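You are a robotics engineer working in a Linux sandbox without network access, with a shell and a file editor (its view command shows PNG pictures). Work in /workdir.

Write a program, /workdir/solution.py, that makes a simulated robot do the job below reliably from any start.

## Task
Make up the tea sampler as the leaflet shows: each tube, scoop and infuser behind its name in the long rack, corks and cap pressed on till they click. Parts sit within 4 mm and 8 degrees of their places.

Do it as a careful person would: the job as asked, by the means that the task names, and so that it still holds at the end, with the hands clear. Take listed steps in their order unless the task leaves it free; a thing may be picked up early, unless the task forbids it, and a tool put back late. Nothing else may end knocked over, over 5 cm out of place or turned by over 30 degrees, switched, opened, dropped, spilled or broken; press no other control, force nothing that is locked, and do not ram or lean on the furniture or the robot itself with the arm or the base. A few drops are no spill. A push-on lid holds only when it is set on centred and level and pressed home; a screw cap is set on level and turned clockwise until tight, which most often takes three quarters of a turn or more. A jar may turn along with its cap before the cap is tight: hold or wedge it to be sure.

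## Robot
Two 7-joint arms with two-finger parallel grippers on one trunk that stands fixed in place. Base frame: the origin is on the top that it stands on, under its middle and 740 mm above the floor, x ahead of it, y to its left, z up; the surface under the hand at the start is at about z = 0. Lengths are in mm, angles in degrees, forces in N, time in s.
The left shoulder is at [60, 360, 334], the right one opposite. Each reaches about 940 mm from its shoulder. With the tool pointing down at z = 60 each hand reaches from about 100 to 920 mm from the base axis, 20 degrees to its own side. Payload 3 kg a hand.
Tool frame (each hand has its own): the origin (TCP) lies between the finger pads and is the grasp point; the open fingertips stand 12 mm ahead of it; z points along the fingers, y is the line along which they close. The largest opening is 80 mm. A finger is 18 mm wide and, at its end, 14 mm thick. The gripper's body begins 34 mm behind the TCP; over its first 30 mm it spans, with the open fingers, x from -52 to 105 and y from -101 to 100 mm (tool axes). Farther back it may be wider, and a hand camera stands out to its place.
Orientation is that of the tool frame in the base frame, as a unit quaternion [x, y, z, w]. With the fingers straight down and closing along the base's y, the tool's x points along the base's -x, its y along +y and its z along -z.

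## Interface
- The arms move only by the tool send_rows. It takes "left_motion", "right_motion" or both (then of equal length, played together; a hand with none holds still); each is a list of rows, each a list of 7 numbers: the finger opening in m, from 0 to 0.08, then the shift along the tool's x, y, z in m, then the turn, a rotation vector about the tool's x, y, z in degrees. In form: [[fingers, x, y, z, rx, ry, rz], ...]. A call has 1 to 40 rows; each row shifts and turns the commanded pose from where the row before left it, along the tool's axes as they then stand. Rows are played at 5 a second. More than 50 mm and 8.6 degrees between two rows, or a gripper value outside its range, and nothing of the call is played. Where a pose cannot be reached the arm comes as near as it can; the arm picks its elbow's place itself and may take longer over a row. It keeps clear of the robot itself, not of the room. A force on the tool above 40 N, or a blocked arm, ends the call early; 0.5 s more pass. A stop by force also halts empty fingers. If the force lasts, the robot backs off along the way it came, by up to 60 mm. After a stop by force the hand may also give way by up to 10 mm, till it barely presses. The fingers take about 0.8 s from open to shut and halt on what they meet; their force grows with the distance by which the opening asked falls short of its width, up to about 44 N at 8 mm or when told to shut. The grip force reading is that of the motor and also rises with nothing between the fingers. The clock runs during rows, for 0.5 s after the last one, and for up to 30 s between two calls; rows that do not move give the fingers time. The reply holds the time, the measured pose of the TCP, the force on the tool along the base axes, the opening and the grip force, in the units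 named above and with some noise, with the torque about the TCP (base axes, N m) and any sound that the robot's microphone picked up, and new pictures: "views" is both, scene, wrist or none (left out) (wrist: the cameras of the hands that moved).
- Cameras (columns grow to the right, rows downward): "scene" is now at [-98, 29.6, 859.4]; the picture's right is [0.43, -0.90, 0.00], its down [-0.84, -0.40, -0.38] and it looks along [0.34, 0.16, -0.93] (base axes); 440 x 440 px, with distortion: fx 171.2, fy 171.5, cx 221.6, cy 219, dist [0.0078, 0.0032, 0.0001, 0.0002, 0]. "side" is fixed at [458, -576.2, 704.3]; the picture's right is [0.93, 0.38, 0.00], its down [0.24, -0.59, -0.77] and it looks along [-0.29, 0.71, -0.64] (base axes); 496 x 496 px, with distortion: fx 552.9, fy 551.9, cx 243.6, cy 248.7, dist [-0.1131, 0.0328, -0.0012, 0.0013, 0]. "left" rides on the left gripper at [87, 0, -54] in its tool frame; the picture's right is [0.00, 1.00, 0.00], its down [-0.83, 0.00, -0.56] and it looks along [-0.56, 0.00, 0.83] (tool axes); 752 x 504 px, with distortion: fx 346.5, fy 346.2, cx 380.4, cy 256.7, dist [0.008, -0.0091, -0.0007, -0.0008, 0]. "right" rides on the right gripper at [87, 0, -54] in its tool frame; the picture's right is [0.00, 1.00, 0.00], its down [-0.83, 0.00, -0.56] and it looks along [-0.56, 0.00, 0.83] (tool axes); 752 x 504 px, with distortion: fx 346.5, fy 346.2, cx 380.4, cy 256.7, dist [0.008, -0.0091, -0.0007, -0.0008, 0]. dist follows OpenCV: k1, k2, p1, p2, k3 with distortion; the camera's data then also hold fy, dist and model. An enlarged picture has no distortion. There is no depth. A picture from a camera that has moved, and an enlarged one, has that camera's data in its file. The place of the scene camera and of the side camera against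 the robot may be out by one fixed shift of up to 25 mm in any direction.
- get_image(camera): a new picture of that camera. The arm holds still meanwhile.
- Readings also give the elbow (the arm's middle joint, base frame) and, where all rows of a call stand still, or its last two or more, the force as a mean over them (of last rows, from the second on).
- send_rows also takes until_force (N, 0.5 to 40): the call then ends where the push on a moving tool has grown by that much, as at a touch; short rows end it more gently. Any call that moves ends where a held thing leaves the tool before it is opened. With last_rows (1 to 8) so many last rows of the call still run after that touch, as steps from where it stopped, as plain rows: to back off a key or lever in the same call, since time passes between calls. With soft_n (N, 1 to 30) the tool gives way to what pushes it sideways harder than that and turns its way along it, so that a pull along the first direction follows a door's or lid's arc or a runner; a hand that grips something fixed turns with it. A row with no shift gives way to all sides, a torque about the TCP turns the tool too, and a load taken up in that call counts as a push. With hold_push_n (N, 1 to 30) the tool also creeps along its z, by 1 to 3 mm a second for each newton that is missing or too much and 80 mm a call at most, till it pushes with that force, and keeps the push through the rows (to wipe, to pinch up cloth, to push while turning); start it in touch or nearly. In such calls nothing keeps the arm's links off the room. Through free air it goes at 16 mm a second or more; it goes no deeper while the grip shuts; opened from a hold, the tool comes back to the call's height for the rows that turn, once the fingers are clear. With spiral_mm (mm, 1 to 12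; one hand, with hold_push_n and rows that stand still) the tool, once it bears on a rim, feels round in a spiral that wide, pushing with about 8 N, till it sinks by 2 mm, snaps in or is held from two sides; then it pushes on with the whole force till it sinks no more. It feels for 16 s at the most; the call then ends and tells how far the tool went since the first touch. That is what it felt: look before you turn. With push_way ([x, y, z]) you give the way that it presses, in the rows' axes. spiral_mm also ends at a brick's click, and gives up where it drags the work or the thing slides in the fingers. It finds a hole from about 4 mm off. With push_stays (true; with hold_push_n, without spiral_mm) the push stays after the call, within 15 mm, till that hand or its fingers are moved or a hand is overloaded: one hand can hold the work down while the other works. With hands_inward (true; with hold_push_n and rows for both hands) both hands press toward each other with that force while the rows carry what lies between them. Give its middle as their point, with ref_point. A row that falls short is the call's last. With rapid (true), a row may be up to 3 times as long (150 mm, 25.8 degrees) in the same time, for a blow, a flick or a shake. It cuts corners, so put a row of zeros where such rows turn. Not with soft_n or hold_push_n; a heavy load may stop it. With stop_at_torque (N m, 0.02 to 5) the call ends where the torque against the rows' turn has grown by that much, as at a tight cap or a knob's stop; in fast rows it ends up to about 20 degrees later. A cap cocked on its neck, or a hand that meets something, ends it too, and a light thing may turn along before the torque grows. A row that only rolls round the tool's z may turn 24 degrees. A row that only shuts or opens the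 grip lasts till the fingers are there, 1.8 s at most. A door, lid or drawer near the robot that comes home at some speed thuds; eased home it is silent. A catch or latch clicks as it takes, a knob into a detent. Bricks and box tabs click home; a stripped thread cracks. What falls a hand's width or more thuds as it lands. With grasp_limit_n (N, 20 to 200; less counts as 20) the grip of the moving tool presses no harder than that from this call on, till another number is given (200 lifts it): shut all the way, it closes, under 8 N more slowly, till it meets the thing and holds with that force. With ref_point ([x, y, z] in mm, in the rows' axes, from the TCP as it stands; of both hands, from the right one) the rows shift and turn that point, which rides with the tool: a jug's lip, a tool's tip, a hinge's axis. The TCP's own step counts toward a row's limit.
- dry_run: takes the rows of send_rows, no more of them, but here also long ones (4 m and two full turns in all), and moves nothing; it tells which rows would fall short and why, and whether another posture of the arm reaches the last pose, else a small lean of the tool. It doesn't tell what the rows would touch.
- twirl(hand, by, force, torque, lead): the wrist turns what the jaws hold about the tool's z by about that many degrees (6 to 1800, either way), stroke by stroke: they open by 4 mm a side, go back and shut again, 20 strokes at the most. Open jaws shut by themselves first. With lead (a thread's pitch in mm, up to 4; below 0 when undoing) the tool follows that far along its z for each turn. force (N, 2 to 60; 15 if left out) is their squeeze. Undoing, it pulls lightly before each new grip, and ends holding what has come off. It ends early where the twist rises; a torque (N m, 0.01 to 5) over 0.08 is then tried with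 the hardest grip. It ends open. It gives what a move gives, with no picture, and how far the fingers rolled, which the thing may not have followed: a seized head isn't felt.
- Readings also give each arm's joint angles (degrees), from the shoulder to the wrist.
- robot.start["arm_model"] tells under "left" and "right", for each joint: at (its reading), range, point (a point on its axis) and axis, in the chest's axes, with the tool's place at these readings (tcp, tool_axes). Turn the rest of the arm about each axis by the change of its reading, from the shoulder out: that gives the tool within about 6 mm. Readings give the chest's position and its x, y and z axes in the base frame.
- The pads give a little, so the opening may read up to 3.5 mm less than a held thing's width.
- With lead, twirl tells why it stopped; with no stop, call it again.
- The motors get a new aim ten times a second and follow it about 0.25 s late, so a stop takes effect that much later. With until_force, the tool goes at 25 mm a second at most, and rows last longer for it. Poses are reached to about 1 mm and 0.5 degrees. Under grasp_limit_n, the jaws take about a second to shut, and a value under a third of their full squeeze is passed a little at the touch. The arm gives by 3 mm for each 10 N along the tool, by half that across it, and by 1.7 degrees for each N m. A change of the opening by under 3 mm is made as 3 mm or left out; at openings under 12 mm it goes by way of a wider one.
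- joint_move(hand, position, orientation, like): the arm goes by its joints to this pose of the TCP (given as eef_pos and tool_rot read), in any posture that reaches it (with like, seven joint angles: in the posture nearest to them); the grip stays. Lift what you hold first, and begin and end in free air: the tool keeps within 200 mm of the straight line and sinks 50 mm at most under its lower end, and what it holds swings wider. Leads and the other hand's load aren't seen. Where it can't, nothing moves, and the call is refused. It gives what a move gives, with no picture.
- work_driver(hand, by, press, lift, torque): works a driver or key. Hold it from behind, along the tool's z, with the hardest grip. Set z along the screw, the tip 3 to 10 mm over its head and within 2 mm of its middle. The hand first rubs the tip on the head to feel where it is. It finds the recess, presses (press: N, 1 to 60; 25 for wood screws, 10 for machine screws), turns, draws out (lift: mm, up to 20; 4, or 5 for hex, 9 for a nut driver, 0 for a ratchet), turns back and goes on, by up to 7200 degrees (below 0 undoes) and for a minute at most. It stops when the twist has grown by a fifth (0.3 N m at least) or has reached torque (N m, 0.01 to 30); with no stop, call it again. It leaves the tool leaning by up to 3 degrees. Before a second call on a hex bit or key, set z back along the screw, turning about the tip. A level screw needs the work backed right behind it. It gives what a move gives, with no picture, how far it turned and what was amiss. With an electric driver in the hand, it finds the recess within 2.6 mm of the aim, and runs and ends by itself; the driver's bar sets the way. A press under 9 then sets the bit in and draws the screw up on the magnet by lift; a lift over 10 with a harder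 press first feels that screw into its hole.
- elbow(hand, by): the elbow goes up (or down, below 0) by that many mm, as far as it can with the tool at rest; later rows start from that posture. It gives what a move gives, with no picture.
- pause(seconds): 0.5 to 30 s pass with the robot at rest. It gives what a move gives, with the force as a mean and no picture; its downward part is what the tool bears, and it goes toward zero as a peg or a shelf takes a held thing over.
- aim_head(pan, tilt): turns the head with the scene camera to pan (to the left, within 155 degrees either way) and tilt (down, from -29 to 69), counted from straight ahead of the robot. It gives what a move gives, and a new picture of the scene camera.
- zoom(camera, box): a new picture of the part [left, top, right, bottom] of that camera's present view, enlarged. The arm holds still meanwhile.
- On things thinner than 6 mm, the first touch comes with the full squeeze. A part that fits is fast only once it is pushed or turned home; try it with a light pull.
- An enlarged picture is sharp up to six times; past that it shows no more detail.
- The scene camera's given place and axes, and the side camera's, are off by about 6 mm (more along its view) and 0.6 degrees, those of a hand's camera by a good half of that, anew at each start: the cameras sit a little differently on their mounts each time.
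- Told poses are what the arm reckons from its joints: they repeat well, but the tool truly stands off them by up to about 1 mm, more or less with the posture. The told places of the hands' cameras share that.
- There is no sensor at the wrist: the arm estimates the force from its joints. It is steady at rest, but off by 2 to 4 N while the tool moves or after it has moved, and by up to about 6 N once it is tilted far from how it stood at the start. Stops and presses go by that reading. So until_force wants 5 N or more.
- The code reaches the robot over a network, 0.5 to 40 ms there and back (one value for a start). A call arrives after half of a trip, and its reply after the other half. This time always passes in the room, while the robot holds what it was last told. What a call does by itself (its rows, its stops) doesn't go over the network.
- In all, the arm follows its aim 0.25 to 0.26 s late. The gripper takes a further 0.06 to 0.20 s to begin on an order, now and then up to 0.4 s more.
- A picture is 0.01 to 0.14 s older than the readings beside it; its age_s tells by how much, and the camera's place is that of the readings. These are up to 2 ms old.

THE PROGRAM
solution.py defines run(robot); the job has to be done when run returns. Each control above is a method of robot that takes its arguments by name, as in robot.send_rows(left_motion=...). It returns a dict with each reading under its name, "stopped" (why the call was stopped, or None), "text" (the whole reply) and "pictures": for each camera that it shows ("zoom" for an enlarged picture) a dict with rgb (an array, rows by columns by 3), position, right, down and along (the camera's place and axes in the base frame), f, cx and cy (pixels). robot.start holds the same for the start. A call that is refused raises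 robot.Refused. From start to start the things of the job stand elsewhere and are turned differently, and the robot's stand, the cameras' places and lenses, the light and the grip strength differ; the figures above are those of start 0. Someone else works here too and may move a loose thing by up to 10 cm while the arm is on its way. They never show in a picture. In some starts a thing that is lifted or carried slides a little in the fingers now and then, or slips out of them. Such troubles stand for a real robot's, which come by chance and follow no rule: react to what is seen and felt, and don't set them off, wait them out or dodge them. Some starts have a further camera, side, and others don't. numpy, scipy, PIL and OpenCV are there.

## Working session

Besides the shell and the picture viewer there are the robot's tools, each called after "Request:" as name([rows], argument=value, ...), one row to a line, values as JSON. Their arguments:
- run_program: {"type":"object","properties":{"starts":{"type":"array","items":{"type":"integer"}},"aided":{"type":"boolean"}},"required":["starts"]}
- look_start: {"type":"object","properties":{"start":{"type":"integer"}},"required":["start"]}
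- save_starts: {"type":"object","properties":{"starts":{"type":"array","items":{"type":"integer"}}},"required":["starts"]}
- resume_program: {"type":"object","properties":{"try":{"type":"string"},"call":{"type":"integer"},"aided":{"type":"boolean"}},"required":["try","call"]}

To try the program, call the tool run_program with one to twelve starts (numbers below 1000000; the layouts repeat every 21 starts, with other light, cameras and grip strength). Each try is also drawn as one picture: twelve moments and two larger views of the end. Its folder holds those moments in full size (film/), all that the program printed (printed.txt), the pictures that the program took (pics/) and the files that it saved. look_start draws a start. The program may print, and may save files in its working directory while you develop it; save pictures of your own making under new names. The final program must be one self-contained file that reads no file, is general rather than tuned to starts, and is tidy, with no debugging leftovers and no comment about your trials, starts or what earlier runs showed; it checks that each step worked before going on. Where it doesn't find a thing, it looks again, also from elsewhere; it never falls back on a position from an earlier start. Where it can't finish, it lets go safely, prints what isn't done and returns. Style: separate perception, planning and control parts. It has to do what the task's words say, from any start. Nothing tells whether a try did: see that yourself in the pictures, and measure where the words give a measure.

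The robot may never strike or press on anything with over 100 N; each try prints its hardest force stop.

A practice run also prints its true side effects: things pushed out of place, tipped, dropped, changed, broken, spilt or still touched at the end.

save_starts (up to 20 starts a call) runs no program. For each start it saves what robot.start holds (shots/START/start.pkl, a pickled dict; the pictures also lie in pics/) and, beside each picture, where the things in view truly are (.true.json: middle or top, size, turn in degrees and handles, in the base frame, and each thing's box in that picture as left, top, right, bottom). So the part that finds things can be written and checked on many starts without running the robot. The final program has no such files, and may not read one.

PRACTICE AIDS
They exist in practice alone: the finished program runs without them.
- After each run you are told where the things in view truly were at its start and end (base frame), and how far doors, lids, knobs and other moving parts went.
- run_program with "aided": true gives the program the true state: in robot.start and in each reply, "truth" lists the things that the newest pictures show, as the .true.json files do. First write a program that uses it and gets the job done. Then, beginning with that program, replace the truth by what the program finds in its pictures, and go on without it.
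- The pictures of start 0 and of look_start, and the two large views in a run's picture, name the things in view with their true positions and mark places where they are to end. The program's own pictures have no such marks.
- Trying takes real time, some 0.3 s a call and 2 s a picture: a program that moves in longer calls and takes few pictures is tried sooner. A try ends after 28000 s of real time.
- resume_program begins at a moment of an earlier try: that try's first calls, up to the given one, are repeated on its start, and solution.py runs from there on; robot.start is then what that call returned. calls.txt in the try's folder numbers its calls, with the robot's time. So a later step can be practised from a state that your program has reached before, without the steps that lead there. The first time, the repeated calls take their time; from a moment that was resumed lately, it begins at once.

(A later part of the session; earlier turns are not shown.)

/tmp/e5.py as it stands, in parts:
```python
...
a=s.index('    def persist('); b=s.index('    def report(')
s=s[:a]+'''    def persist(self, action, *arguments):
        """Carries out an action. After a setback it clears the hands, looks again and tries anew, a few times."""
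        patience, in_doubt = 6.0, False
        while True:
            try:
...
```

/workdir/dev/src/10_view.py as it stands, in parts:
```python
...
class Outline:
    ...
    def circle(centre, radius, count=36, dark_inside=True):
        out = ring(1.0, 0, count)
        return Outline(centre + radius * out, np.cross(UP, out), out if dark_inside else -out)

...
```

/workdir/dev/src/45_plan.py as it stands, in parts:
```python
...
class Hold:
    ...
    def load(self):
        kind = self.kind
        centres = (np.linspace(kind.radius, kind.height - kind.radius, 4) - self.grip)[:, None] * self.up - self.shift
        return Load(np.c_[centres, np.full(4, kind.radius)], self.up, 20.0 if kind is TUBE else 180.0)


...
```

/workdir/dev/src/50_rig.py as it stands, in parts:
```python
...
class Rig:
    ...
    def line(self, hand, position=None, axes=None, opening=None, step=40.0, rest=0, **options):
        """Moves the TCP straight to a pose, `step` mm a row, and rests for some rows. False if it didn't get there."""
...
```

```bash
cd /workdir && cat dev/src/50_rig.py dev/src/60_skills.py
```

```text
# ======================================================================== control

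class Setback(Exception):
    """A step did not work out; the job looks again and tries anew."""


class Rethink(Setback):
    """A plan turned out not to fit, with nothing disturbed; the job plans anew."""


class Rig:
    """The robot's controls in terms of poses in the base frame, with its latest readings."""

    def __init__(self, robot):
        self.robot, self.reading = robot, robot.start
        self.aim = {hand: self.pose(hand) for hand in HANDS}  # the commanded pose, from which rows go on
        self.opening = {hand: min(self.width(hand), 80.0) for hand in HANDS}
        self.mount = {hand: np.zeros(6) for hand in HANDS}
        self.fault = None  # why the last rows did not get to their end
        self.clicked = False  # set when a click is heard

    def pose(self, hand):
        return (np.array(self.reading[f"{hand}_eef_pos"], float),
                Rotation.from_quat(self.reading[f"{hand}_tool_rot"]).as_matrix())

    def joints(self, hand):
        return np.array(self.reading[f"{hand}_joint angles"], float)

    def force(self, hand):
        return np.array(self.reading.get(f"{hand}_mean force", self.reading[f"{hand}_ft_force"]), float)

    def width(self, hand):
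        return self.reading[f"{hand}_width"]

    def rows(self, hand, position, axes, step, most=40):
        """The rows of a straight move from the commanded pose."""
        start, start_axes = self.aim[hand]
        turn = turn_of(start_axes.T @ axes)
        count = min(int(max(norm(position - start) / step, norm(turn) / 7)) + 1, most)
        shifts = [(position - start) @ start_axes @ turn_by(turn * i / count) / 1000 for i in range(count)]
        return [[self.opening[hand] / 1000, *(np.r_[shift, turn] / count).tolist()] for shift in shifts]

    def reaches(self, hand, position, axes):
        """Whether the robot would make this straight move in full."""
        return "fall short" not in self.robot.dry_run(**{f"{hand}_motion": self.rows(hand, position, axes, 10.0)})["text"]

    def line(self, hand, position=None, axes=None, opening=None, step=40.0, rest=0, **options):
        """Moves the TCP straight to a pose, `step` mm a row, and rests for some rows. False if it didn't get there."""
        start, start_axes = self.aim[hand]
        position, axes = start if position is None else position, start_axes if axes is None else axes
        if opening is not None:
            self.opening[hand] = opening
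        motion = self.rows(hand, position, axes, step, 40 - rest) + [[self.opening[hand] / 1000] + [0.0] * 6] * rest
        self.reading = self.robot.send_rows(**{f"{hand}_motion": motion}, **options)
        self.clicked |= any(sound in str(self.reading.get("heard")) for sound in ("snap", "click"))
        self.fault = self.reading["stopped"] or ("out of reach" if "out of reach" in self.reading["text"] else None)
        if not self.fault:
            self.aim[hand] = position, axes
        elif "row's line" in self.fault:
            share = (self.pose(hand)[0] - start) @ (position - start) / max(norm(position - start) ** 2, 1e-6)
            self.aim[hand] = start + share * (position - start), start_axes @ turn_by(share * turn_of(start_axes.T @ axes))
        else:
            self.aim[hand] = self.pose(hand)
        return not self.fault

    def look(self, hand, position=None, **options):
        """The hand camera's view, taken at rest after a straight move to `position`, if one is given."""
        if not self.line(hand, position, rest=1, views="wrist", **options):
            raise Setback(self.fault)
        return View(self.reading["pictures"][hand], self.pose(hand)[0], self.width(hand), self.mount[hand])

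    def swing(self, hand, joints):
        """Goes to a posture, or the robot's nearest one, by a joint move. False if the robot refused it."""
        position, axes = tool_pose(hand, joints)
        try:
            self.reading = self.robot.joint_move(hand=hand, position=position.tolist(), like=joints.tolist(),
                                                 orientation=Rotation.from_matrix(axes).as_quat().tolist())
        except self.robot.Refused:
            return False
        if self.reading["stopped"]:
            self.aim[hand] = self.pose(hand)
            raise Setback(self.reading["stopped"])
        self.aim[hand] = position, axes
        return True


TOUCH = 7.0  # N: a guarded move ends at this push
SEEN, GLIMPSED = 0.45, 0.35  # shares of an outline that tell where a thing is, and that it is there
# Where a hole is felt for, one after the other: along and across the jaws.
FEEL = sorted((np.array([1.7 * (i + j % 2 / 2), 1.6 * j]) for i in range(-4, 5) for j in range(-3, 4)),
              key=lambda offset: norm(offset * [1, 1.2]))[:35]


class Worker:
    """Moves the arms about the scene, and takes and sets parts."""

    def __init__(self, rig, scene):
        self.rig, self.scene = rig, scene
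        self.rng = np.random.default_rng(0)
        self.held = None  # the part in a hand, how it is held, and the stance in which it was taken
        self.way_back = None  # for a hand that is down among the things: the hand, a clear height, and its hover

    # ------------------------------------------------------------ travelling and looking

    def space(self, hand, load=None):
        return Space(hand, self.rig.joints(other_hand(hand)), self.scene.airspace(), load)

    def step_to(self, space, joints):
        """One leg of a route, by a joint move or else straight. True if it ends in about this posture."""
        rig, hand = self.rig, space.hand
        pose = tool_pose(hand, joints)
        if not rig.swing(hand, joints) and space.comfort(follow(hand, rig.joints(hand), *pose))[0] > 0:
            self.move(hand, *pose, step=30.0)
        return np.abs(rig.joints(hand) - joints).max() < 20 and norm(rig.pose(hand)[0] - pose[0]) < 10

    def travel(self, hand, goals, load=None):
        """Goes to the first of these postures to which a way is found. False if there is none."""
        space = self.space(hand, load)
        for attempt, goal in enumerate((goals * 6)[:6]):
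            path = space.route(self.rig.joints(hand), goal, self.rng, attempt >= 3, 25.0 - 2.5 * attempt)
            note("route", hand, path and len(path))
            if path and all(self.step_to(space, joints) for joints in path):
                return True
        return False

    def park(self, hand):
        if np.abs(self.rig.joints(hand) - PARK).max() > 15 and not self.travel(hand, [PARK]):
            raise Setback(f"the {hand} arm finds no way back")

    def look_at(self, hand, target, distance, slant, yaw):
        """A list of the view of this target, empty if the hand gets to no such vantage."""
        self.park(other_hand(hand))
        goals = vantages(self.space(hand), self.rig.joints(hand), target, distance, slant, yaw)
        return [self.rig.look(hand, opening=80.0)] if self.travel(hand, goals) else []

    def sight_part(self, part, view, reach, screens):
        """How much of the part's outline shows near its place in this view. Corrects the place if that is enough."""
        place, support = locate([view], part.kind, part.place, screens, reach)
        note("see", part.name, (place.foot - part.place.foot).round(1), round(support, 2))
        if support > SEEN:
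            part.place = replace(place, foot=at_height(place.foot, part.place.foot[2]))
        return support

    def sight_target(self, part, target, view, screens):
        """The target as this view shows it, and how much of its outline shows."""
        scene, host = self.scene, self.scene.at(target.hole)
        if part.kind.plug:
            support = self.sight_part(host, view, 5.0, screens + scene.screens(host))
            return replace(target, foot=at_height(host.place.foot, target.foot[2])), support
        pose, support = locate_rack([view], scene, target.hole, screens + scene.screens(part))
        before = scene.seat(target.hole).foot
        if support > SEEN:
            scene.move_rack(pose)
        note("rack", (scene.seat(target.hole).foot - before).round(1), round(support, 2))
        return scene.seat(target.hole), support

    def shows_from_elsewhere(self, part):
        hand = HANDS[int(part.middle[1] < 0)]
        return any(self.sight_part(part, view, 6.0, self.scene.screens(part)) > SEEN
                   for yaw in (0, 70, -70) for view in self.look_at(hand, part.middle, 280, 22, yaw))

    def check_attitude(self, part):
        """Takes note of how a part in the rack is turned, and of a flaw if it leans or faces amiss."""
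        seat = self.scene.seat(part.place.hole)
        hand = HANDS[int(seat.foot[1] < 0)]
        views = [view for swing in (-25, 25)
                 for view in self.look_at(hand, seat.foot + 100 * UP, 200, 35, seat.yaw + 180 + swing)]
        fit = views and attitude(views, part.kind, seat)
        note("attitude", fit and (fit.values.round(1), round(fit.support, 2)))
        if fit and fit.support > SEEN and norm(fit.values) > 5.5:
            part.place, part.flaw = replace(seat, yaw=seat.yaw + fit.values[2]), "sits askew"

    # ------------------------------------------------------------ going down and up

    def move(self, hand, position=None, axes=None, **options):
        if not self.rig.line(hand, position, axes, **options):
            raise Setback(self.rig.fault)

    def bar(self, hand, tcp, axes, setback):
        """Gives up a pose for good."""
        self.scene.barred.append((hand, tcp, axes))
        raise setback

    def check_reach(self, hand, tcp, axes):
        if not self.rig.reaches(hand, tcp, axes):
            self.bar(hand, tcp, axes, Rethink("out of reach"))

    def hover(self, hold, stance, place, load=None):
        if not self.travel(hold.hand, [stance.hover], load):
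            self.bar(hold.hand, *hold.pose(place, stance.turn), Rethink("no way there"))

    def draw_near(self, hand, stance, tcp, axes):
        """From the stance's hover to where the hand takes its last look over this pose."""
        self.check_reach(hand, tcp + stance.look * UP, axes)
        self.way_back = hand, tcp[2] + stance.look, stance.hover
        self.move(hand, tcp + stance.look * UP, axes, step=20.0)

    def lift(self):
        """Straight up to where the hand took its last look."""
        hand, height, _ = self.way_back
        tcp = self.rig.aim[hand][0]
        self.move(hand, at_height(tcp, max(tcp[2], height)), step=15.0)

    def return_to_hover(self):
        (hand, _, hover), self.way_back = self.way_back, None
        self.move(hand, *tool_pose(hand, hover), step=25.0)

    # ------------------------------------------------------------ taking

    def holding(self):
        return bool(self.held) and self.rig.width(self.held[1].hand) > 8

    def check_hold(self):
        if not self.holding():
            raise Setback("the part has slipped out")

    def check_lie(self, stopper, views, screens):
        """Takes note if a stopper stands or lies otherwise than was thought."""
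        before = locate(views, stopper.kind, stopper.place, screens, 2.0)[1]
        if before < 0.7:
            place, support = settle_stopper(views, stopper.kind, stopper.middle, screens)
            note("lie", round(before, 2), round(support, 2), place)
            if support > max(before + 0.1, 0.6):
                stopper.place = place
                raise Rethink(f"the {stopper.name} lies otherwise")

    def approach(self, part, hold, stance):
        """Brings the open hand close over the part, and corrects the part's place by what the camera sees."""
        rig, hand, screens = self.rig, hold.hand, self.scene.screens(part)
        self.hover(hold, stance, part.place)
        views = [rig.look(hand, opening=hold.opening)]
        first = self.sight_part(part, views[0], 6.0, screens)
        self.draw_near(hand, stance, *hold.pose(part.place, stance.turn))
        views.append(rig.look(hand))
        last = self.sight_part(part, views[1], 3.5, screens)
        if stance.sight > 0.4:
            if part.kind.plug:
                self.check_lie(part, views, screens)
            if last < SEEN if part.kind.plug else max(first, last) < GLIMPSED:
                self.bar(hand, *hold.pose(part.place, stance.turn), Setback(f"the {part.name} is not where it was"))

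    def take(self, part, hold, stance):
        rig, hand = self.rig, hold.hand
        self.approach(part, hold, stance)
        tcp, axes = hold.pose(part.place, stance.turn)
        self.move(hand, tcp + 32 * UP, axes, step=12.0)
        self.check_reach(hand, tcp, axes)
        self.move(hand, tcp, step=5.0, until_force=TOUCH)
        self.move(hand, opening=0.0, rest=1)
        note("grip", rig.width(hand), (rig.pose(hand)[0] - tcp).round(1), rig.force(hand), rig.reading[f"{hand}_finger_force"])
        if not hold.fits(rig.width(hand)):
            self.move(hand, opening=hold.opening, rest=3)
            raise Setback(f"the fingers missed the {part.name}")
        self.held = part, hold, stance
        self.lift()
        self.return_to_hover()
        self.check_hold()

    # ------------------------------------------------------------ setting

    def bring(self, part, hold, stance, target):
        """Carries the held part over the target and lines it up. Gives the target as it was seen."""
        rig, hand, supports = self.rig, hold.hand, []
        self.hover(hold, stance, target, hold.load())
        self.check_hold()
        for last in (False, True):
            tcp, axes = hold.pose(target, stance.turn)
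            if last:
                self.draw_near(hand, stance, tcp, axes)
                self.check_reach(hand, tcp, axes)
            if target.hole and (last or norm(rig.pose(hand)[0] - tcp - stance.look * UP) > 20):
                view = rig.look(hand)
                target, support = self.sight_target(part, target, view, [hold.body(view.tcp, view.tool_axes)])
                supports.append(support)
        self.check_hold()
        if supports and max(supports) < GLIMPSED and stance.sight > 0.4:
            self.bar(hand, tcp, axes, Setback(f"the place for the {part.name} is not where it was"))
        return target

    def feel_in(self, hand, depth, tcp, axes):
        """Lowers the held part till it is well under a rim `depth` over its goal, feeling about for the hole."""
        rig = self.rig
        aside = np.array([np.cross(axes[:, 1], UP), axes[:, 1]])
        above = min(rig.pose(hand)[0][2] - tcp[2], depth + 16)
        for offset in FEEL:
            spot = tcp + offset @ aside
            self.move(hand, spot + above * UP, axes, step=12.0)
            rig.line(hand, spot + 0.5 * UP, step=3.0, until_force=TOUCH)
            self.check_hold()
            height = rig.pose(hand)[0][2] - tcp[2]
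            note("feel", tuple(offset.round(1).tolist()), (rig.pose(hand)[0] - tcp).round(1), rig.force(hand))
            if height < 0.6 * depth or not depth:
                return spot
            above = max(height, depth) + 6
            self.move(hand, spot + above * UP)
        raise Setback("the part doesn't go in")

    def press(self, hand, home, limit):
        """Pushes straight down on the spot `home`, ever harder up to `limit` N, till a click is heard."""
        rig, aim = self.rig, home - 3 * UP
        while not rig.clicked and aim[2] > home[2] - 30:
            aim = aim - 1.5 * UP
            free = rig.line(hand, aim, step=2.0, rest=1)
            off = rig.pose(hand)[0] - home
            note("press", round(home[2] - aim[2]), off.round(1), rig.force(hand), rig.reading.get("heard"))
            if not free or rig.force(hand)[2] > limit or off[2] < -4:
                break
            aim = aim - 0.7 * at_height(off, 0)  # the arm gives sideways too
        self.move(hand, at_height(home, rig.pose(hand)[0][2]))

    def press_from_above(self, hand, stopper):
        """Presses a stopper that sits loosely in its place with the shut fingertips."""
        tcp, axes = self.rig.aim[hand]
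        tip = finger_parts(0)[0] * [1, 0, 1] @ axes.T
        home = stopper.place.foot + stopper.kind.height * UP - tip[tip[:, 2] < tip[:, 2].min() + 1].mean(0)
        self.move(hand, at_height(tcp, home[2] + 16), step=12.0)
        self.move(hand, home + 16 * UP, opening=0.0, rest=5)
        self.rig.line(hand, home, step=2.0, until_force=TOUCH)
        self.press(hand, at_height(home, self.rig.pose(hand)[0][2]), 34.0)

    def set_down(self, part, hold, stance, target):
        rig, hand = self.rig, hold.hand
        target = self.bring(part, hold, stance, target)
        tcp, axes = hold.pose(target, stance.turn)
        rig.clicked, to_press = False, bool(part.kind.plug and target.hole)
        tcp = self.feel_in(hand, target.depth, tcp - hold.skew(stance.turn) * axes[:, 1], axes)
        if to_press:
            self.press(hand, tcp, 25.0)
        self.move(hand, opening=hold.opening, rest=2)
        part.place, self.held = target, None
        for _ in range(2):
            if to_press and not rig.clicked:
                self.press_from_above(hand, part)
        part.flaw = "has not clicked" if to_press and not rig.clicked else None
        self.lift()
        there = (to_press and rig.clicked) or self.sight_part(part, rig.look(hand), 5.0, self.scene.screens(part)) > SEEN
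        self.return_to_hover()
        if not there and not self.shows_from_elsewhere(part):
            self.scene.parts.remove(part)
            raise Setback(f"the {part.name} is not where it was put")

    def carry(self, part, carry):
        self.park(other_hand(carry.hold.hand))
        self.take(part, carry.hold, carry.pick)
        self.set_down(part, carry.hold, carry.put, carry.target)
        if part.name == "scoop" and part.place.hole:
            self.check_attitude(part)

    # ------------------------------------------------------------ after a setback

    def clear_hands(self):
        """The hand goes back up, and what it still holds goes back to where it came from."""
        if self.way_back:
            self.lift()
            self.return_to_hover()
        if self.holding():
            part, hold, stance = self.held
            self.set_down(part, hold, stance, part.place)
        self.held = None

    def let_go(self):
        """Lowers what a hand still holds till it rests on something, opens the fingers and lifts the hand."""
        if self.holding():
            rig, hand = self.rig, self.held[1].hand
            tcp = rig.pose(hand)[0]
            rig.line(hand, at_height(tcp, 15.0), step=6.0, until_force=TOUCH)
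            rig.line(hand, opening=self.held[1].opening, rest=3)
            rig.line(hand, tcp, step=15.0)
        self.held = None

    def withdraw(self):
        """Empties the hands, come what may, and takes the arms out of the way."""
        with suppress(Setback):
            self.clear_hands()
        self.let_go()
        with suppress(Setback):
            self.clear_hands()
            for hand in HANDS:
                self.park(hand)
```

```bash
cd /workdir && cat dev/src/70_job.py dev/src/25_scene.py dev/log.py
```

```text
# ======================================================================== the job

STEPS = ([(tea, tea) for tea in TEAS] + [("cork", tea) for tea in TEAS]
         + [("scoop", "scoop"), ("infuser", "infuser"), ("cap", "infuser")])  # which part goes to which hole
SURVEY = {"left": (600, 350, 100), "right": (-400, -180, 40)}  # where across the table each hand looks
SURVEY_ANGLES = ((6, 0), (28, 75), (28, -75), (25, 0))  # slant and yaw of the camera, survey after survey
RACK_ANGLES = (((30, 90), (10, 0), (30, -90)), ((25, 45), (25, -45), (20, 135)), ((35, 0), (15, -90), (15, 90)))


class Job:
    def __init__(self, robot):
        self.rig, self.scene = Rig(robot), Scene()
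        self.worker = Worker(self.rig, self.scene)

    def joints(self):
        return {hand: self.rig.joints(hand) for hand in HANDS}

    # ------------------------------------------------------------ finding things

    def survey(self, slant, yaw):
        """Each hand's views of the table."""
        return {hand: [view for y in places for view in self.worker.look_at(hand, np.array([285.0, y, 0]), 500, slant, yaw)]
                for hand, places in SURVEY.items()}

    def calibrate_hand(self, hand, wide, pose):
        """Finds how this hand's camera sits. Gives the rack's pose and the close views of it."""
        close = []
        for angles in RACK_ANGLES:
            close += [view for angle in angles for view in self.worker.look_at(hand, at_height(pose, RACK_TOP), 280, *angle)]
            fit = calibrate(close + wide[1:], pose)
            note("calibrated", fit.values[:9].round(2).tolist(), round(fit.support, 2))
            if fit.support > 0.6:
                self.rig.mount[hand] = fit.values[:6]
                for view in wide:
                    view.set_mount(self.rig.mount[hand])
                return fit.values[6:9], close
        raise Setback(f"the {hand} camera gives no clear view of the rack")

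    def find_everything(self):
        """Looks over the table, and again from elsewhere, till the rack and all parts are found."""
        scene, wide = self.scene, {hand: [] for hand in HANDS}
        for angles in SURVEY_ANGLES:
            wide = {hand: wide[hand] + more for hand, more in self.survey(*angles).items()}
            views = wide["left"] + wide["right"]
            if scene.rack is None:
                pose, close = find_rack(views), []
                if pose is None:
                    continue
                for hand in reversed(HANDS):
                    pose, own = self.calibrate_hand(hand, wide[hand], pose)
                    close += own
                scene.rack = right_way_round(close, pose)
            scene.ground = Ground(views)
            scene.leaflets = find_leaflets(scene.ground)
            read_stands(views, scene)
            read_stoppers(views, scene)
            note("parts", len(scene.parts))
            if not scene.missing():
                return
        if set(scene.missing()) - {"cork", "cap"}:  # a stopper may still come to light when the stands are empty
            raise Setback("not found: " + ", ".join(["the rack"] if scene.rack is None else scene.missing()))

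    def find_stoppers_again(self):
        """Looks over the table anew, as stoppers may have dropped or been moved."""
        views = []
        for angles in SURVEY_ANGLES:
            views += sum(self.survey(*angles).values(), [])
            read_stoppers(views, self.scene)
            note("again", len(self.scene.parts), [(p.middle.round().tolist(), p.place.lying) for p in self.scene.parts if p.kind.plug and not p.place.hole])
            if not {"cork", "cap"} & set(self.scene.missing()):
                return

    # ------------------------------------------------------------ the steps

    def make_room(self):
        """Brings those stoppers into the open that the filled rack would hem in."""
        for stopper in [part for part in self.scene.parts if part.kind.plug]:
            carry = early_carry(self.scene, stopper, self.joints())
            if carry:
                note("EARLY", stopper.name, stopper.place.foot.round(), carry.hold.key, carry.pick.turn, round(carry.mark, 2), round(carry.pick.sight, 2))
                self.worker.carry(stopper, carry)

    def filled(self, name, hole):
        part = self.scene.at(hole, stopper=bool(KINDS[name].plug))
        return part if part and part.name == name else None

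    def deliver(self, name, hole):
        """Brings a part of this name to the hole, by way of a stopover where that is needed."""
        for _ in range(4):
            part = self.filled(name, hole)
            if part and (part.kind.plug or not part.flaw):
                return
            target = self.scene.seat(hole, name if KINDS[name].plug else None)
            plans = ((part, Planner(self.scene, part, self.joints()).plan(target)) for part in candidates(self.scene, name, hole))
            part, carry = next((plan for plan in plans if plan[1]), (None, None))
            if not carry:
                raise Setback(f"no {name} found that can be brought to its place")
            note("CARRY", part.name, part.place.foot.round(), "to", carry.target.hole, carry.hold.key, carry.pick.turn, carry.put.turn, round(carry.mark, 2), round(carry.pick.sight, 2), round(carry.put.sight, 2))
            self.worker.carry(part, carry)
        if not self.filled(name, hole):
            raise Rethink(f"the {name} got no further than a stopover")

    def persist(self, action, *arguments):
        """Carries out an action. After a setback it clears the hands, looks again and tries anew, a few times."""
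        patience, in_doubt = 6.0, False
        while True:
            try:
                self.worker.clear_hands()
                if in_doubt and self.scene.ground:
                    self.find_stoppers_again()
                in_doubt = False
                return action(*arguments)
            except Setback as setback:
                note("SETBACK", arguments, setback); print("SETBACK", *arguments, round(self.rig.reading["time_s"]), str(setback)[:50])
                in_doubt |= not isinstance(setback, Rethink)
                patience -= 0.4 if isinstance(setback, Rethink) else 1.0
                if patience <= 0:
                    raise

    def run(self):
        for hand in HANDS:
            x, y, _ = self.rig.pose(hand)[0]
            self.rig.line(hand, np.array([min(x, 500), y, 380]))
        try:
            self.persist(self.find_everything)
            self.persist(self.make_room)
            for step in STEPS:
                self.persist(self.deliver, *step)
        except Setback as setback:
            print("Stopped:", setback)
        self.worker.withdraw()
        self.report()

    def report(self):
        left = [f"{name} to the {hole} hole" for name, hole in STEPS if not self.filled(name, hole)]
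        left += [f"the {part.name} at the {part.place.hole} hole {part.flaw}" for part in self.scene.parts if part.flaw]
        print("Not done: " + "; ".join(left) if left else "The tea sampler is made up.")


def run(robot):
    Job(robot).run()
# ======================================================================== perception: what is known of the scene

@dataclass(eq=False)
class Kind:
    """A kind of part. Heights count from its foot."""
    height: float
    radius: float
    opaque: float  # it hides what is behind it up to this height
    grip: float  # where the TCP takes it
    outline: callable
    image: str  # the picture's channel in which its outline stands out
    plug: float = 0.0  # how deep it goes into what it stoppers


TUBE = Kind(100.0, 13.0, BAND_HIGH, 90.0, band_outline, "white")
KINDS = {**{tea: TUBE for tea in TEAS},
         "scoop": Kind(108.0, 13.5, 108.0, 89.0, scoop_outline, "grey"),
         "infuser": Kind(100.0, 9.0, 100.0, 90.0, infuser_outline, "grey"),
         "cork": Kind(27.0, 13.5, 27.0, 24.0, stopper_outline(CORK_HEAD, CORK_PLUG, False), "yellow", 11.0),
         "cap": Kind(26.0, 10.5, 26.0, 20.0, stopper_outline(CAP_HEAD, CAP_PLUG, True), "warmth", 9.0)}
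ROBOT_BLOCKS = (
    [Block(np.array([60.0, y, 65]), (0, 0, 65), radius=62) for y in (-360, 360)]
    + [Block(np.array([60.0, y, 0]), (0, 0, 10), radius=78) for y in (-360, 360)]
    + [Block(np.array([-25.0, y, 20]), (40, 60, 40), radius=32) for y in (-360, 360)]
    + [Block(np.array([0.0, 0, 0]), (0, 0, 40), radius=52), Block(np.array([-15.0, 0, 85]), (82, 26, 10), radius=6),
       Block(np.array([-60.0, 0, 475]), (12, 8, 385), turn_by([0, -8.5, 0]), 10),
       Block(np.array([-110.0, 0, 860]), (0, 0, 0), radius=90)])
# The robot keeps these balls (x, y, z, radius) about a hand out of a wide zone round the foot of each arm.
ZONES = {hand: [Block(np.array([63.0, 354.5 * side, 0]), (0, 0, 123), radius=radius) for side, radius in ((own, 100), (-own, 107))]
         for hand, own in zip(HANDS, (1, -1))}
ZONE_BALLS = np.array([(2, 39, -8, 17.5), (2, -39, -8, 17.5), (1, 80.5, -49, 21), (1, -80.5, -49, 21), (84, 0, -71, 21.5),
                       (-46, 0, -56, 10), (0, 63, -115, 32), (0, -63, -115, 32)])
BEHIND_MAST = Block(np.array([-560.0, 0, 500]), (500, 1, 800))  # no arm reaches round the back of the mast
TOP = Block(np.array([300.0, 0, -100]), (900, 1500, 100))
WALL = Block(np.array([880.0, 0, 0]), (200, 1500, 1500))
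LOW_AIR = Block(np.array([300.0, 0, 0]), (900, 1500, 130))  # all that stands on the table, but for the leaflets
ANY_LEAFLET = Block(np.array([680.0, 0, 0]), (200, 1500, 270))


@dataclass(eq=False)
class Place:
    """Where a part is, or is to go: in or over a hole of the rack, in a stand, or on the table."""
    foot: np.ndarray
    yaw: float = 0.0  # where the scoop's mouth faces, or where a lying part's top points
    hole: str = None
    depth: float = 0.0  # how far under a rim the foot is
    lying: bool = False

    @property
    def axes(self):
        return turn_z(self.yaw) @ turn_by([0, 90 * self.lying, 0])


@dataclass(eq=False)
class Part:
    name: str
    place: Place
    flaw: str = None  # what is amiss with it though it is in its place

    @property
    def kind(self):
        return KINDS[self.name]

    @property
    def middle(self):
        return self.place.foot + self.place.axes[:, 2] * self.kind.height / 2

    def body(self, height):
        foot, axes, radius = self.place.foot, self.place.axes, self.kind.radius + 0.5
        if self.place.lying:
            return Block(foot + axes[:, 2] * height / 2, (radius, radius, height / 2), axes)
        return Can(foot, foot[2], foot[2] + height, radius)


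class Scene:
    def __init__(self):
        self.rack, self.ground, self.parts = None, None, []
        self.stands, self.leaflets = [], [ANY_LEAFLET]
        self.barred = []  # (hand, tcp, axes) that the robot would not go to

    def seat(self, hole, stopper=None):
        """The place in this hole of the rack or, for a stopper, on what stands in it."""
        rim, depth = (RACK_FLOOR + 100, KINDS[stopper].plug) if stopper else (RACK_TOP, RACK_TOP - RACK_FLOOR)
        foot = turn_z(self.rack[2]) @ [HOLES[hole][0], 0, 0] + at_height(self.rack, rim - depth)
        return Place(foot, self.rack[2] - 90, hole, depth)

    def at(self, hole, stopper=False):
        """The part that stands in this hole, or the stopper on it, or None."""
        return next((part for part in self.parts if part.place.hole == hole and bool(part.kind.plug) == stopper), None)

    def named(self, name):
        return [part for part in self.parts if part.name == name]

    def missing(self):
        """The names of the parts that are yet to be found."""
        return [name for name in KINDS if len(self.named(name)) < (len(TEAS) if name == "cork" else 1)]

    def move_rack(self, pose):
        """Takes the rack, and what stands in it, to be at this pose."""
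        turn = turn_z(pose[2] - self.rack[2])
        for part in self.parts:
            if part.place.hole:
                part.place.foot = turn @ (part.place.foot - at_height(self.rack, 0)) + at_height(pose, 0)
                part.place.yaw += pose[2] - self.rack[2]
        self.rack = np.array(pose)

    def furniture(self):
        centre, axes = at_height(self.rack, 0), turn_z(self.rack[2])
        return [TOP, WALL, Block(centre, (182, 24, RACK_TOP), axes), Block(centre, (188, 45, 6), axes),
                *self.stands, *self.leaflets]

    def solids(self, without=None):
        return self.furniture() + [part.body(part.kind.height) for part in self.parts if part is not without]

    def screens(self, without=None):
        return self.furniture()[1:] + ROBOT_BLOCKS + [part.body(part.kind.opaque) for part in self.parts if part is not without]

    def airspace(self):
        """What a travelling arm keeps clear of."""
        return [LOW_AIR, WALL, *self.leaflets]


def locate(views, kind, place, screens, reach):
    """Where a part near `place` is in the views, and the share of its outline that shows there.

    `reach` is how many mm from `place` its edges are sought.
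    """
    def placed(values):
        return replace(place, foot=values[:3], yaw=values[3])

    def outline(values, view):
        return seen_from(view, kind.outline, values[:3], placed(values).axes)

    guess = np.array([*place.foot, place.yaw])
    seen = {view: in_sight(view.position, outline(guess, view).points, screens) for view in views}
    views = [view for view in views if seen[view].any()]
    if not views:
        return place, 0.0
    reaches = np.maximum(np.array([reach, 0.9]) * views[-1].scale(place.foot + kind.grip * UP), [3.0, 2.0])
    fit = fit_outline(views, lambda values, view: outline(values, view).where(seen[view]), guess,
                      [4.0, 4.0, 0.7, 15.0 if place.lying else 1.0], np.geomspace(*reaches, 4), kind.image)
    return placed(fit.values), fit.support


def attitude(views, kind, place):
    """How a part is tilted and turned about its foot at `place`: a fit whose values are a rotation vector."""
    def outline(turn, view):
        return seen_from(view, kind.outline, place.foot, turn_by(turn) @ place.axes)

    return max((fit_outline(views, outline, [0, 0, turn], [3, 3, 15], (12, 8, 5, 3, 2, 2), kind.image) for turn in (0, -20, 20)),
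               key=lambda fit: fit.support)


def locate_rack(views, scene, hole, screens):
    """The rack's pose by the rims of this empty hole and those near it, and the share of them that shows there."""
    near = [name for name in HOLES if not scene.at(name) and abs(HOLES[name][0] - HOLES[hole][0]) < 80]
    rims = Outline.join([holes_outline([hole], 40), holes_outline(near)])
    rims.points[:, 0] -= HOLES[hole][0]
    guess = np.array([*scene.seat(hole).foot[:2], 0.0, scene.rack[2]])

    def outline(values):
        return rims.placed(values[:3], turn_z(values[3]))

    seen = {view: in_sight(view.position, outline(guess).points, screens) for view in views}
    fit = fit_outline(views, lambda values, view: outline(values).where(seen[view]), guess, [3, 3, 0.7, 0.2], (7, 4, 2, 2))
    yaw = fit.values[3]
    return np.r_[fit.values[:2] - turn_z(yaw)[:2, 0] * HOLES[hole][0], yaw], fit.support


def read_stands(views, scene):
    """Enters the stands, their tubes and their tools into the scene."""
    stands = find_stands(views)
    places = [stand_places(*stand) for stand in stands]
    scene.stands = [Block(at_height((feet[1] + feet[4]) / 2, 0), (57, 82, STAND_TOP), turn_z(pose[2]))
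                    for (pose, _), feet in zip(stands, places)]
    teas = name_teas(views, [foot for feet in places for foot in feet[:4]])
    scene.parts = [Part(tea, Place(foot, depth=STAND_TOP - STAND_FLOOR)) for tea, foot in teas.items()]
    if len(stands) == 2:
        tools = [Place(feet[4], pose[2] + 180, depth=STAND_TOP - STAND_FLOOR)
                 for (pose, _), feet in zip(stands, places)]
        tools.sort(key=lambda place: tint_at(views, place.foot + 100 * UP, 6) @ [-1, 1])  # wood first, then steel
        scene.parts += [Part(name, place) for name, place in zip(("scoop", "infuser"), tools)]


def settle_stopper(views, kind, spot, screens):
    """How a stopper near this spot stands or lies on the table, and the share of its outline that shows so."""
    upright = locate(views, kind, Place(at_height(spot, 0)), screens, 4.0)
    if upright[1] > 0.85:
        return upright
    guesses = [Place(at_height(spot, kind.radius) - 15 * turn_z(yaw)[:, 0], yaw, lying=True) for yaw in range(0, 360, 30)]
    lying = max((locate(views, kind, guess, screens, 5.0) for guess in guesses), key=lambda found: found[1])
    return lying if lying[1] > upright[1] + 0.05 else upright


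def read_stoppers(views, scene):
    """Enters the corks and the cap on the table into the scene, in place of those known before."""
    scene.parts = [part for part in scene.parts if part.place.hole or not part.kind.plug]
    solids, screens = scene.solids() + ROBOT_BLOCKS, scene.screens()
    scene.ground.update(views, scene.solids()[2:] + ROBOT_BLOCKS)
    spots = [(name, spot) for name, spot in find_stoppers(views, scene.ground)
             if least_distance(at_height(spot, 20)[None], solids) > 10]
    for in_the_open, enough in ((True, 0.55), (False, 0.77)):
        found = [(name, *settle_stopper(views, KINDS[name], spot, screens)) for name, spot in spots
                 if name in scene.missing() and scene.ground.free_around(spot, False) == in_the_open]
        for name, place, support in sorted(found, key=lambda entry: -entry[2]):
            if support > enough and name in scene.missing():
                scene.parts.append(Part(name, place))
    scene.ground.update([], scene.solids()[2:])




# ---- development logging
import pickle as _pk, time as _tm, os as _os
class _Spy:
    def __init__(s, robot):
        s._r = robot; s.Refused = robot.Refused; s.start = robot.start; s.log = []
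        s._keep('start', {}, robot.start)
    def _keep(s, name, k, r):
        d = {a: b for a, b in r.items() if a != 'pictures'}
        d['pics'] = {c: {a: b for a, b in p.items() if a != 'rgb'} for c, p in r.get('pictures', {}).items()}
        s.log.append((name, k, d, getattr(s, 'tag', None)))
    def __getattr__(s, name):
        if name.startswith('_') or name == 'tag': raise AttributeError(name)
        f = getattr(s._r, name)
        def call(**k):
            try: r = f(**k)
            except s.Refused as e:
                note('REFUSED', name, e); s.log.append((name, k, {'refused': str(e), 'pics': {}}, None)); raise
            s._keep(name, k, r)
            if r.get('stopped') and 'as was asked' not in r['stopped']: note('STOPPED', name, r['stopped'][:120])
            if r.get('heard') and r['heard'] != 'snap': note('HEARD', r['heard'])
            if 'out of reach' in r['text'] or 'fall short' in r['text']: note('SHORT', [l[:200] for l in r['text'].split('\n') if 'short' in l])
            if name == 'joint_move' and np.abs(np.array(r[k['hand'] + '_joint angles']) - k['like']).max() > 15: note('POSTURE', np.round(k['like']), np.round(r[k['hand'] + '_joint angles']))
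            return r
        return call
_notes = []; _spy = []
def note(*a):
    _notes.append('%d %s' % (len(_spy[0].log) - 1, ' '.join(str(x) for x in a))); open('notes.txt', 'a').write(_notes[-1] + '\n')
_run = run
def run(robot):
    np.set_printoptions(suppress=True, linewidth=200); spy = _Spy(robot); _spy[:] = [spy]; t = _tm.time(); c = _tm.process_time()
    try: _run(spy)
    finally:
        _pk.dump(spy.log, open('log.pkl', 'wb')); note('real', round(_tm.time() - t), 'cpu', round(_tm.process_time() - c))
```

```bash
cd /workdir && cat dev/probe2.py | head -70; cat dev/an39.py; cat dev/an40.py
```

```text
def run(robot):
    job=Job(robot); g=job.rig; w=job.worker; rng=np.random.default_rng(int(abs(g.pose('left')[0][1])*10)); out=[]
    for h in HANDS:
        p=g.pose(h)[0]; g.line(h,np.array([min(p[0],500),p[1],380]))
    for h in HANDS:
        w.park(other_hand(h)); s=1 if h=='left' else -1; sp=w.space(h); bare=Space(h,g.joints(other_hand(h)),[]); done=0
        while done<16:
            b=rng.uniform(-110,110); r=rng.uniform(220,380); p=at_height(np.array([60,360*s])+r*turn_z(b)[:2,0],rng.uniform(190,330))
            Q=postures(h,p,tool_axes(rng.uniform(-180,180),rng.uniform(-65,45)))
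            if not len(Q): continue
            Q=Q[(sp.clearance(Q)>35)&(joint_margin(Q)>10)]
            if not len(Q): continue
            q=Q[rng.integers(len(Q))]
            if not sp.route(g.joints(h),q,rng): continue
            try:
                if not w.travel(h,[q]): continue
            except Setback as e: print(e); continue
            done+=1; p0,A0=g.aim[h]; q0=g.joints(h); n=0
            for k in range(400):
                if n>=22: break
                q1=np.clip(q0+rng.normal(size=7)*[20,20,20,14,30,30,30],JOINT_LOW,JOINT_HIGH); p1,A1=tool_pose(h,q1)
                if p1[2]<10 or bare.clearance(q1)[0]>15: continue
                turn=turn_of(A1@A0.T); fine=[q0]
                for i in range(1,41): fine.append(follow(h,fine[-1],p0+(p1-p0)*i/40,turn_by(turn*i/40)@A0)[-1,0])
                fine=np.array(fine)
                if joint_margin(fine).min()<2 or bare.clearance(fine).min()>12 or np.abs(np.diff(fine,axis=0)).max()>8: continue
                n+=1; g.opening[h]=op=rng.choice([10.,36.,80.])
                t=turn_of(A0.T@A1); rows=[[op/1000,*(np.r_[(p1-p0)@A0@turn_by(t*i/40)/1000,t]/40).tolist()] for i in range(40)]
                try: r=robot._r.dry_run(**{h+'_motion':rows})
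                except robot.Refused as e: print(e); continue
                out.append((h,g.joints(other_hand(h)),fine,op,r['text']))
            g.opening[h]=80.
            import pickle; pickle.dump(out,open('probe.pkl','wb'))
    print(len(out))
import sys,re,collections; sys.path.insert(0,'dev')
from data import *
exec(src()); np.set_printoptions(precision=0,suppress=True,linewidth=200)
D=[]; why=collections.Counter()
for f in glob.glob('runs/021_*/probe.pkl'):
    for h,oq,fine,op,text in pickle.load(open(f,'rb')):
        m=re.search(r'\(row (\d+): ([^;]*);',text)
        if not m: why['free']+=1; D.append((h,oq,fine[-1],op,'free',fine)); continue
        k=int(m.group(1)); why[re.sub(r'[\d.]+','',m.group(2))[:60]+(' first' if k==1 else '')]+=1
        if k>1: D.append((h,oq,(fine[k]+fine[k-1])/2,op,m.group(2),fine[:k]))
print(why); pickle.dump(D,open('dev/probes2.pkl','wb')); print(text[:700])
R=collections.defaultdict(list)
for h,oq,q,op,w,_ in D:
    if 'meet' not in w: continue
    C=ball_centres(link_frames(h,q)); a,b=SELF_PAIRS; G=norm(C[a]-C[b])-BALLS[a,4]-BALLS[b,4]+22*(BALL_LINK[a]==4); m=G.argmin()
    mv=BALL_LINK>=2; opts=[(G[m],'self %d-%d'%(BALL_LINK[a[m]],BALL_LINK[b[m]]))]
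    for n,bl in [('zone',z) for z in ZONES[h]]+[('mast',x) for x in ROBOT_BLOCKS[6:]]+[('back',x) for x in ROBOT_BLOCKS[4:6]]:
        d=bl.distance(C[mv])-BALLS[mv,4]; opts.append((d.min(),'%s-%d'%(n,BALL_LINK[mv][d.argmin()])))
    O=ball_centres(link_frames(other_hand(h),oq)); opts.append(((norm(C[:,None]-O)-BALLS[:,4,None]-BALLS[:,4]).min(),'other'))
    g,n=min(opts); R[n,w[19:35]].append(g)
for k in sorted(R): print(k,len(R[k]),np.percentile(R[k],[0,10,50,90,100]))
import sys,re,collections; sys.path.insert(0,'dev')
from data import *
exec(src()); np.set_printoptions(precision=0,suppress=True,linewidth=200)
D=pickle.load(open('dev/probes2.pkl','rb'))
def fr(h,q):
    F=link_frames('right',q); return F      # mirror image is equivalent
hit=[];free=[]
for h,oq,q,op,w,fine in D:
    F=fr(h,q); C=ball_centres(F); mv=BALL_LINK>=2
    mast=min((bl.distance(C[mv])-BALLS[mv,4]).min() for bl in ROBOT_BLOCKS[6:])
    if 'body' in w:
        if mast>15: hit.append(q)
        free+=list(fine[-8:-1:3])
    elif w=='free': free+=list(fine[::-5][:5])
hit,free=np.array(hit),np.array(free); print(len(hit),len(free))
FH,FF=fr('right',hit),fr('right',free)
def seg(P,a,b):
    d=b-a; t=np.clip(dot(P-a,d)/dot(d,d),0,1); return norm(P-a-t[...,None]*d)
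def place(F,link,p): return F[:,link,:3,:3]@p+F[:,link,:3,3]
B0=np.array([(7,2,39,-8,17.5),(7,1,80.5,-49,21),(7,84,0,-71,21.5),(7,-46,0,-56,10),(7,0,63,-115,32),(6,0,0,68,46),(5,88,0,0,46),(5,88,38,0,46),(5,0,0,8,50),(4,0,82,0,50),(4,0,35,0,50),(4,0,80,-110,32)],float)
def balls(x):
    B=B0.copy(); B[:,1:]=x.reshape(-1,4); M=B[[0,1,4]]*[1,1,-1,1,1]; return np.r_[B,M]
def gaps(x,F):
    B=balls(x[14:]); P=np.stack([place(F,int(b[0]),b[1:4]) for b in B],1)
    g=[ZONES['right'][0].distance(P)]
    for l in (0,1): c=x[7*l:7*l+7]; g.append(seg(P,place(F,l,c[:3])[:,None],place(F,l,c[3:6])[:,None])-c[6])
    return np.stack(g,1)-B[:,4]
x0=np.r_[0,0,-150,0,-50,0,80, 0,0,50,0,-150,0,80,B0[:,1:].ravel()]
prior=np.r_[np.full(14,60.),np.full(20,3.),np.full(len(x0)-34,20.)]
g=gaps(x0,FF).min((1,2)); FF=FF[g<45]; print(len(FF))
def res(x): return np.r_[gaps(x,FH).min((1,2))/3,np.minimum(gaps(x,FF).min((1,2)),0)/3,(x-x0)/prior]
r=least_squares(res,x0,loss='soft_l1',max_nfev=40); x=r.x
print(x[:7],x[7:14]); print(balls(x[14:])[:len(B0)])
G=gaps(x,FH); g=G.min((1,2)); print('hit',np.percentile(g,[0,1,5,25,50,75,95,99,100])); print('free',np.percentile(gaps(x,FF).min((1,2)),[0,1,5,25]))
am=G.reshape(len(G),-1).argmin(1)
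for k in np.unique(am): print(divmod(k,G.shape[2]),(am==k).sum(),np.percentile(g[am==k],[5,50,95]),end=' | ')
pickle.dump((x,hit,free),open('/tmp/self.pkl','wb'))
```

```bash
cd /workdir && cat > dev/an41.py <<'E'
import pickle,numpy as np,cv2
x,hit,free=pickle.load(open('/tmp/self.pkl','rb'))
im=np.full((700,1400,3),255,np.uint8)
def P(q): return int(700+q[2]*4), int(680-(q[3]-140)*18)
for q in free: cv2.circle(im,P(q),1,(0,160,0),-1)
for q in hit: cv2.circle(im,P(q),2,(0,0,255),-1)
for v in range(140,180,5): cv2.line(im,(0,680-(v-140)*18),(1400,680-(v-140)*18),(200,200,200)); cv2.putText(im,str(v),(0,680-(v-140)*18),0,.5,(0,0,0))
for v in range(-150,180,30): cv2.putText(im,str(v),(700+v*4,695),0,.5,(0,0,0))
cv2.imwrite('v/a.png',im)
E
python3 dev/an41.py
```

```text
(no output)
```

View /workdir/v/a.png

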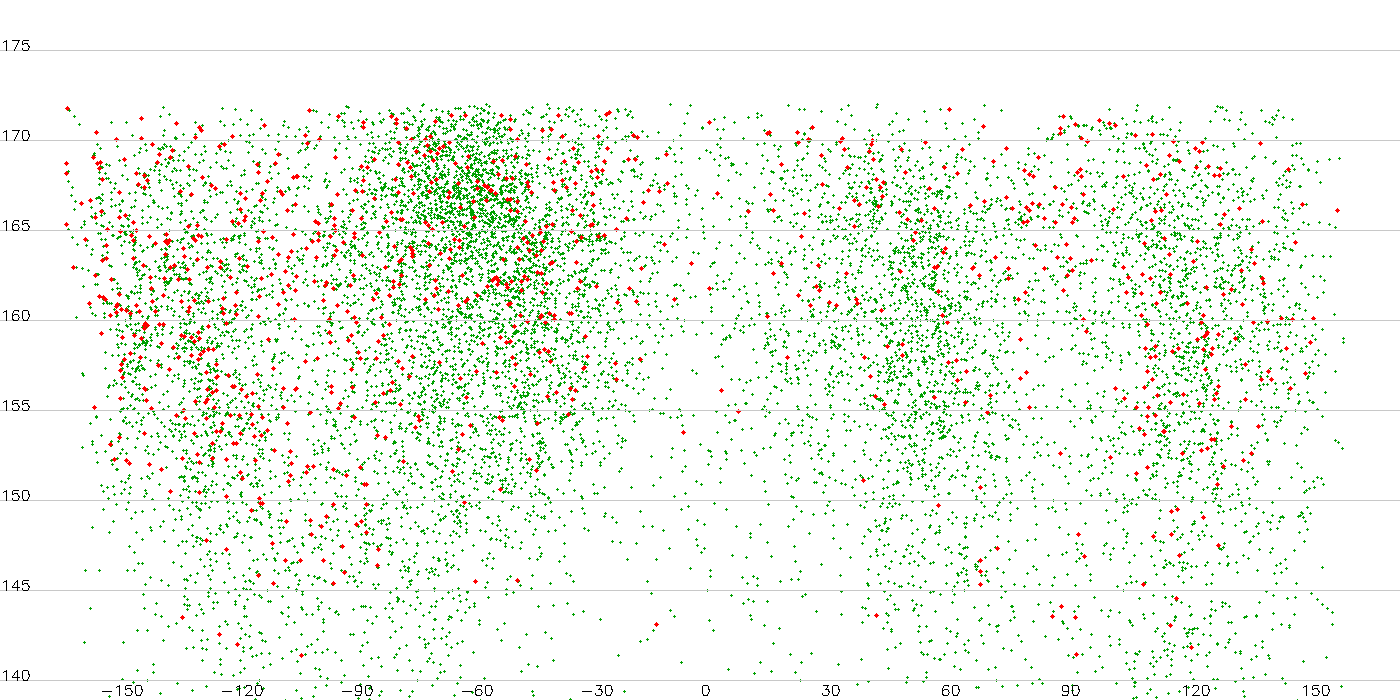

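```bash
cd /workdir && export OMP_NUM_THREADS=1 && python3 dev/an39.py | cut -c1-220 && time python3 dev/an40.py
```

```text
Counter({'free': 1675, "the arm would meet the robot's body": 1218, 'the arm would meet the other arm': 13, 'joint , ,  at its end ( is at the shoulder)': 1, 'joint ,  at its end ( is at the shoulder)': 1})
every row is in reach
('back-4', "the robot's body") 1 [-5. -5. -5. -5. -5.]
('back-7', "the robot's body") 4 [ 5.  7. 13. 16. 17.]
('mast-2', "the robot's body") 9 [-34. -32. -23.  -5.   8.]
('mast-3', "the robot's body") 1 [-19. -19. -19. -19. -19.]
('mast-4', 'the other arm') 9 [-30. -23. -12.  -2.  11.]
('mast-4', "the robot's body") 34 [-58. -51. -38. -18. -12.]
('mast-5', "the robot's body") 75 [-47. -35. -26. -17.  -1.]
('mast-6', "the robot's body") 6 [-22. -22. -18. -17. -17.]
('mast-7', "the robot's body") 136 [-38. -27. -18.  -8.   1.]
('other', 'the other arm') 4 [-1.  3. 16. 23. 23.]
('self 0-4', "the robot's body") 11 [-42. -18. -10.  -7.   9.]
('self 0-5', "the robot's body") 18 [ 2.  7. 13. 16. 18.]
('self 0-7', "the robot's body") 522 [-55. -32.  -2.  18.  34.]
('self 1-4', "the robot's body") 10 [-30. -24. -15.   8.  10.]
('self 1-5', "the robot's body") 4 [4. 5. 8. 9. 9.]
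('self 1-7', "the robot's body") 228 [-52. -33. -12.  12.  34.]
('self 4-7', "the robot's body") 3 [-5. -2.  8. 10. 10.]
('zone-7', "the robot's body") 156 [-27. -13.  -3.   5.  19.]
953 12029
7943
[ -20.   15. -165.   -5.  -36.  -31.   40.] [  -8.  -11.   15.   -0. -301.   -0.   74.]
[[   7.    2.   39.  -13.    8.]
 [   7.    2.   79.  -52.   12.]
 [   7.   83.    2.  -73.   15.]
 [   7.  -46.    0.  -56.   10.]
 [   7.   -0.   63. -115.   32.]
 [   6.    0.   -0.   68.   46.]
 [   5.   89.    1.   -2.   47.]
 [   5.   88.   36.   -4.   52.]
 [   5.    0.   -0.    8.   50.]
 [   4.    0.   80.   -1.   48.]
 [   4.    0.   35.    0.   50.]
 [   4.    0.   -0. -366.   93.]]
hit [-6. -1. -0.  0.  0.  1.  1.  1.  1.]
free [-5. -1. -0.  0.]
(np.int64(0), np.int64(0)) 2 [-0. -0.  0.] | (np.int64(0), np.int64(1)) 1 [-0. -0. -0.] | (np.int64(0), np.int64(2)) 1 [-6. -6. -6.] | (np.int64(0), np.int64(9)) 1 [-0. -0. -0.] | (np.int64(0), np.int64(12)) 2 [-2. -1. -1.] | (np.int64(1), np.int64(12)) 1 [-0. -0. -0.] | (np.int64(2), np.int64(0)) 1 [0. 0. 0.] | (np.int64(2), np.int64(1)) 2 [-1. -0. -0.] | (np.int64(2), np.int64(3)) 1 [-1. -1. -1.] | (np.int64(2), np.int64(11)) 941 [-0.  0.  1.] | 
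real	0m54.725s
user	0m54.614s
sys	0m0.068s
```

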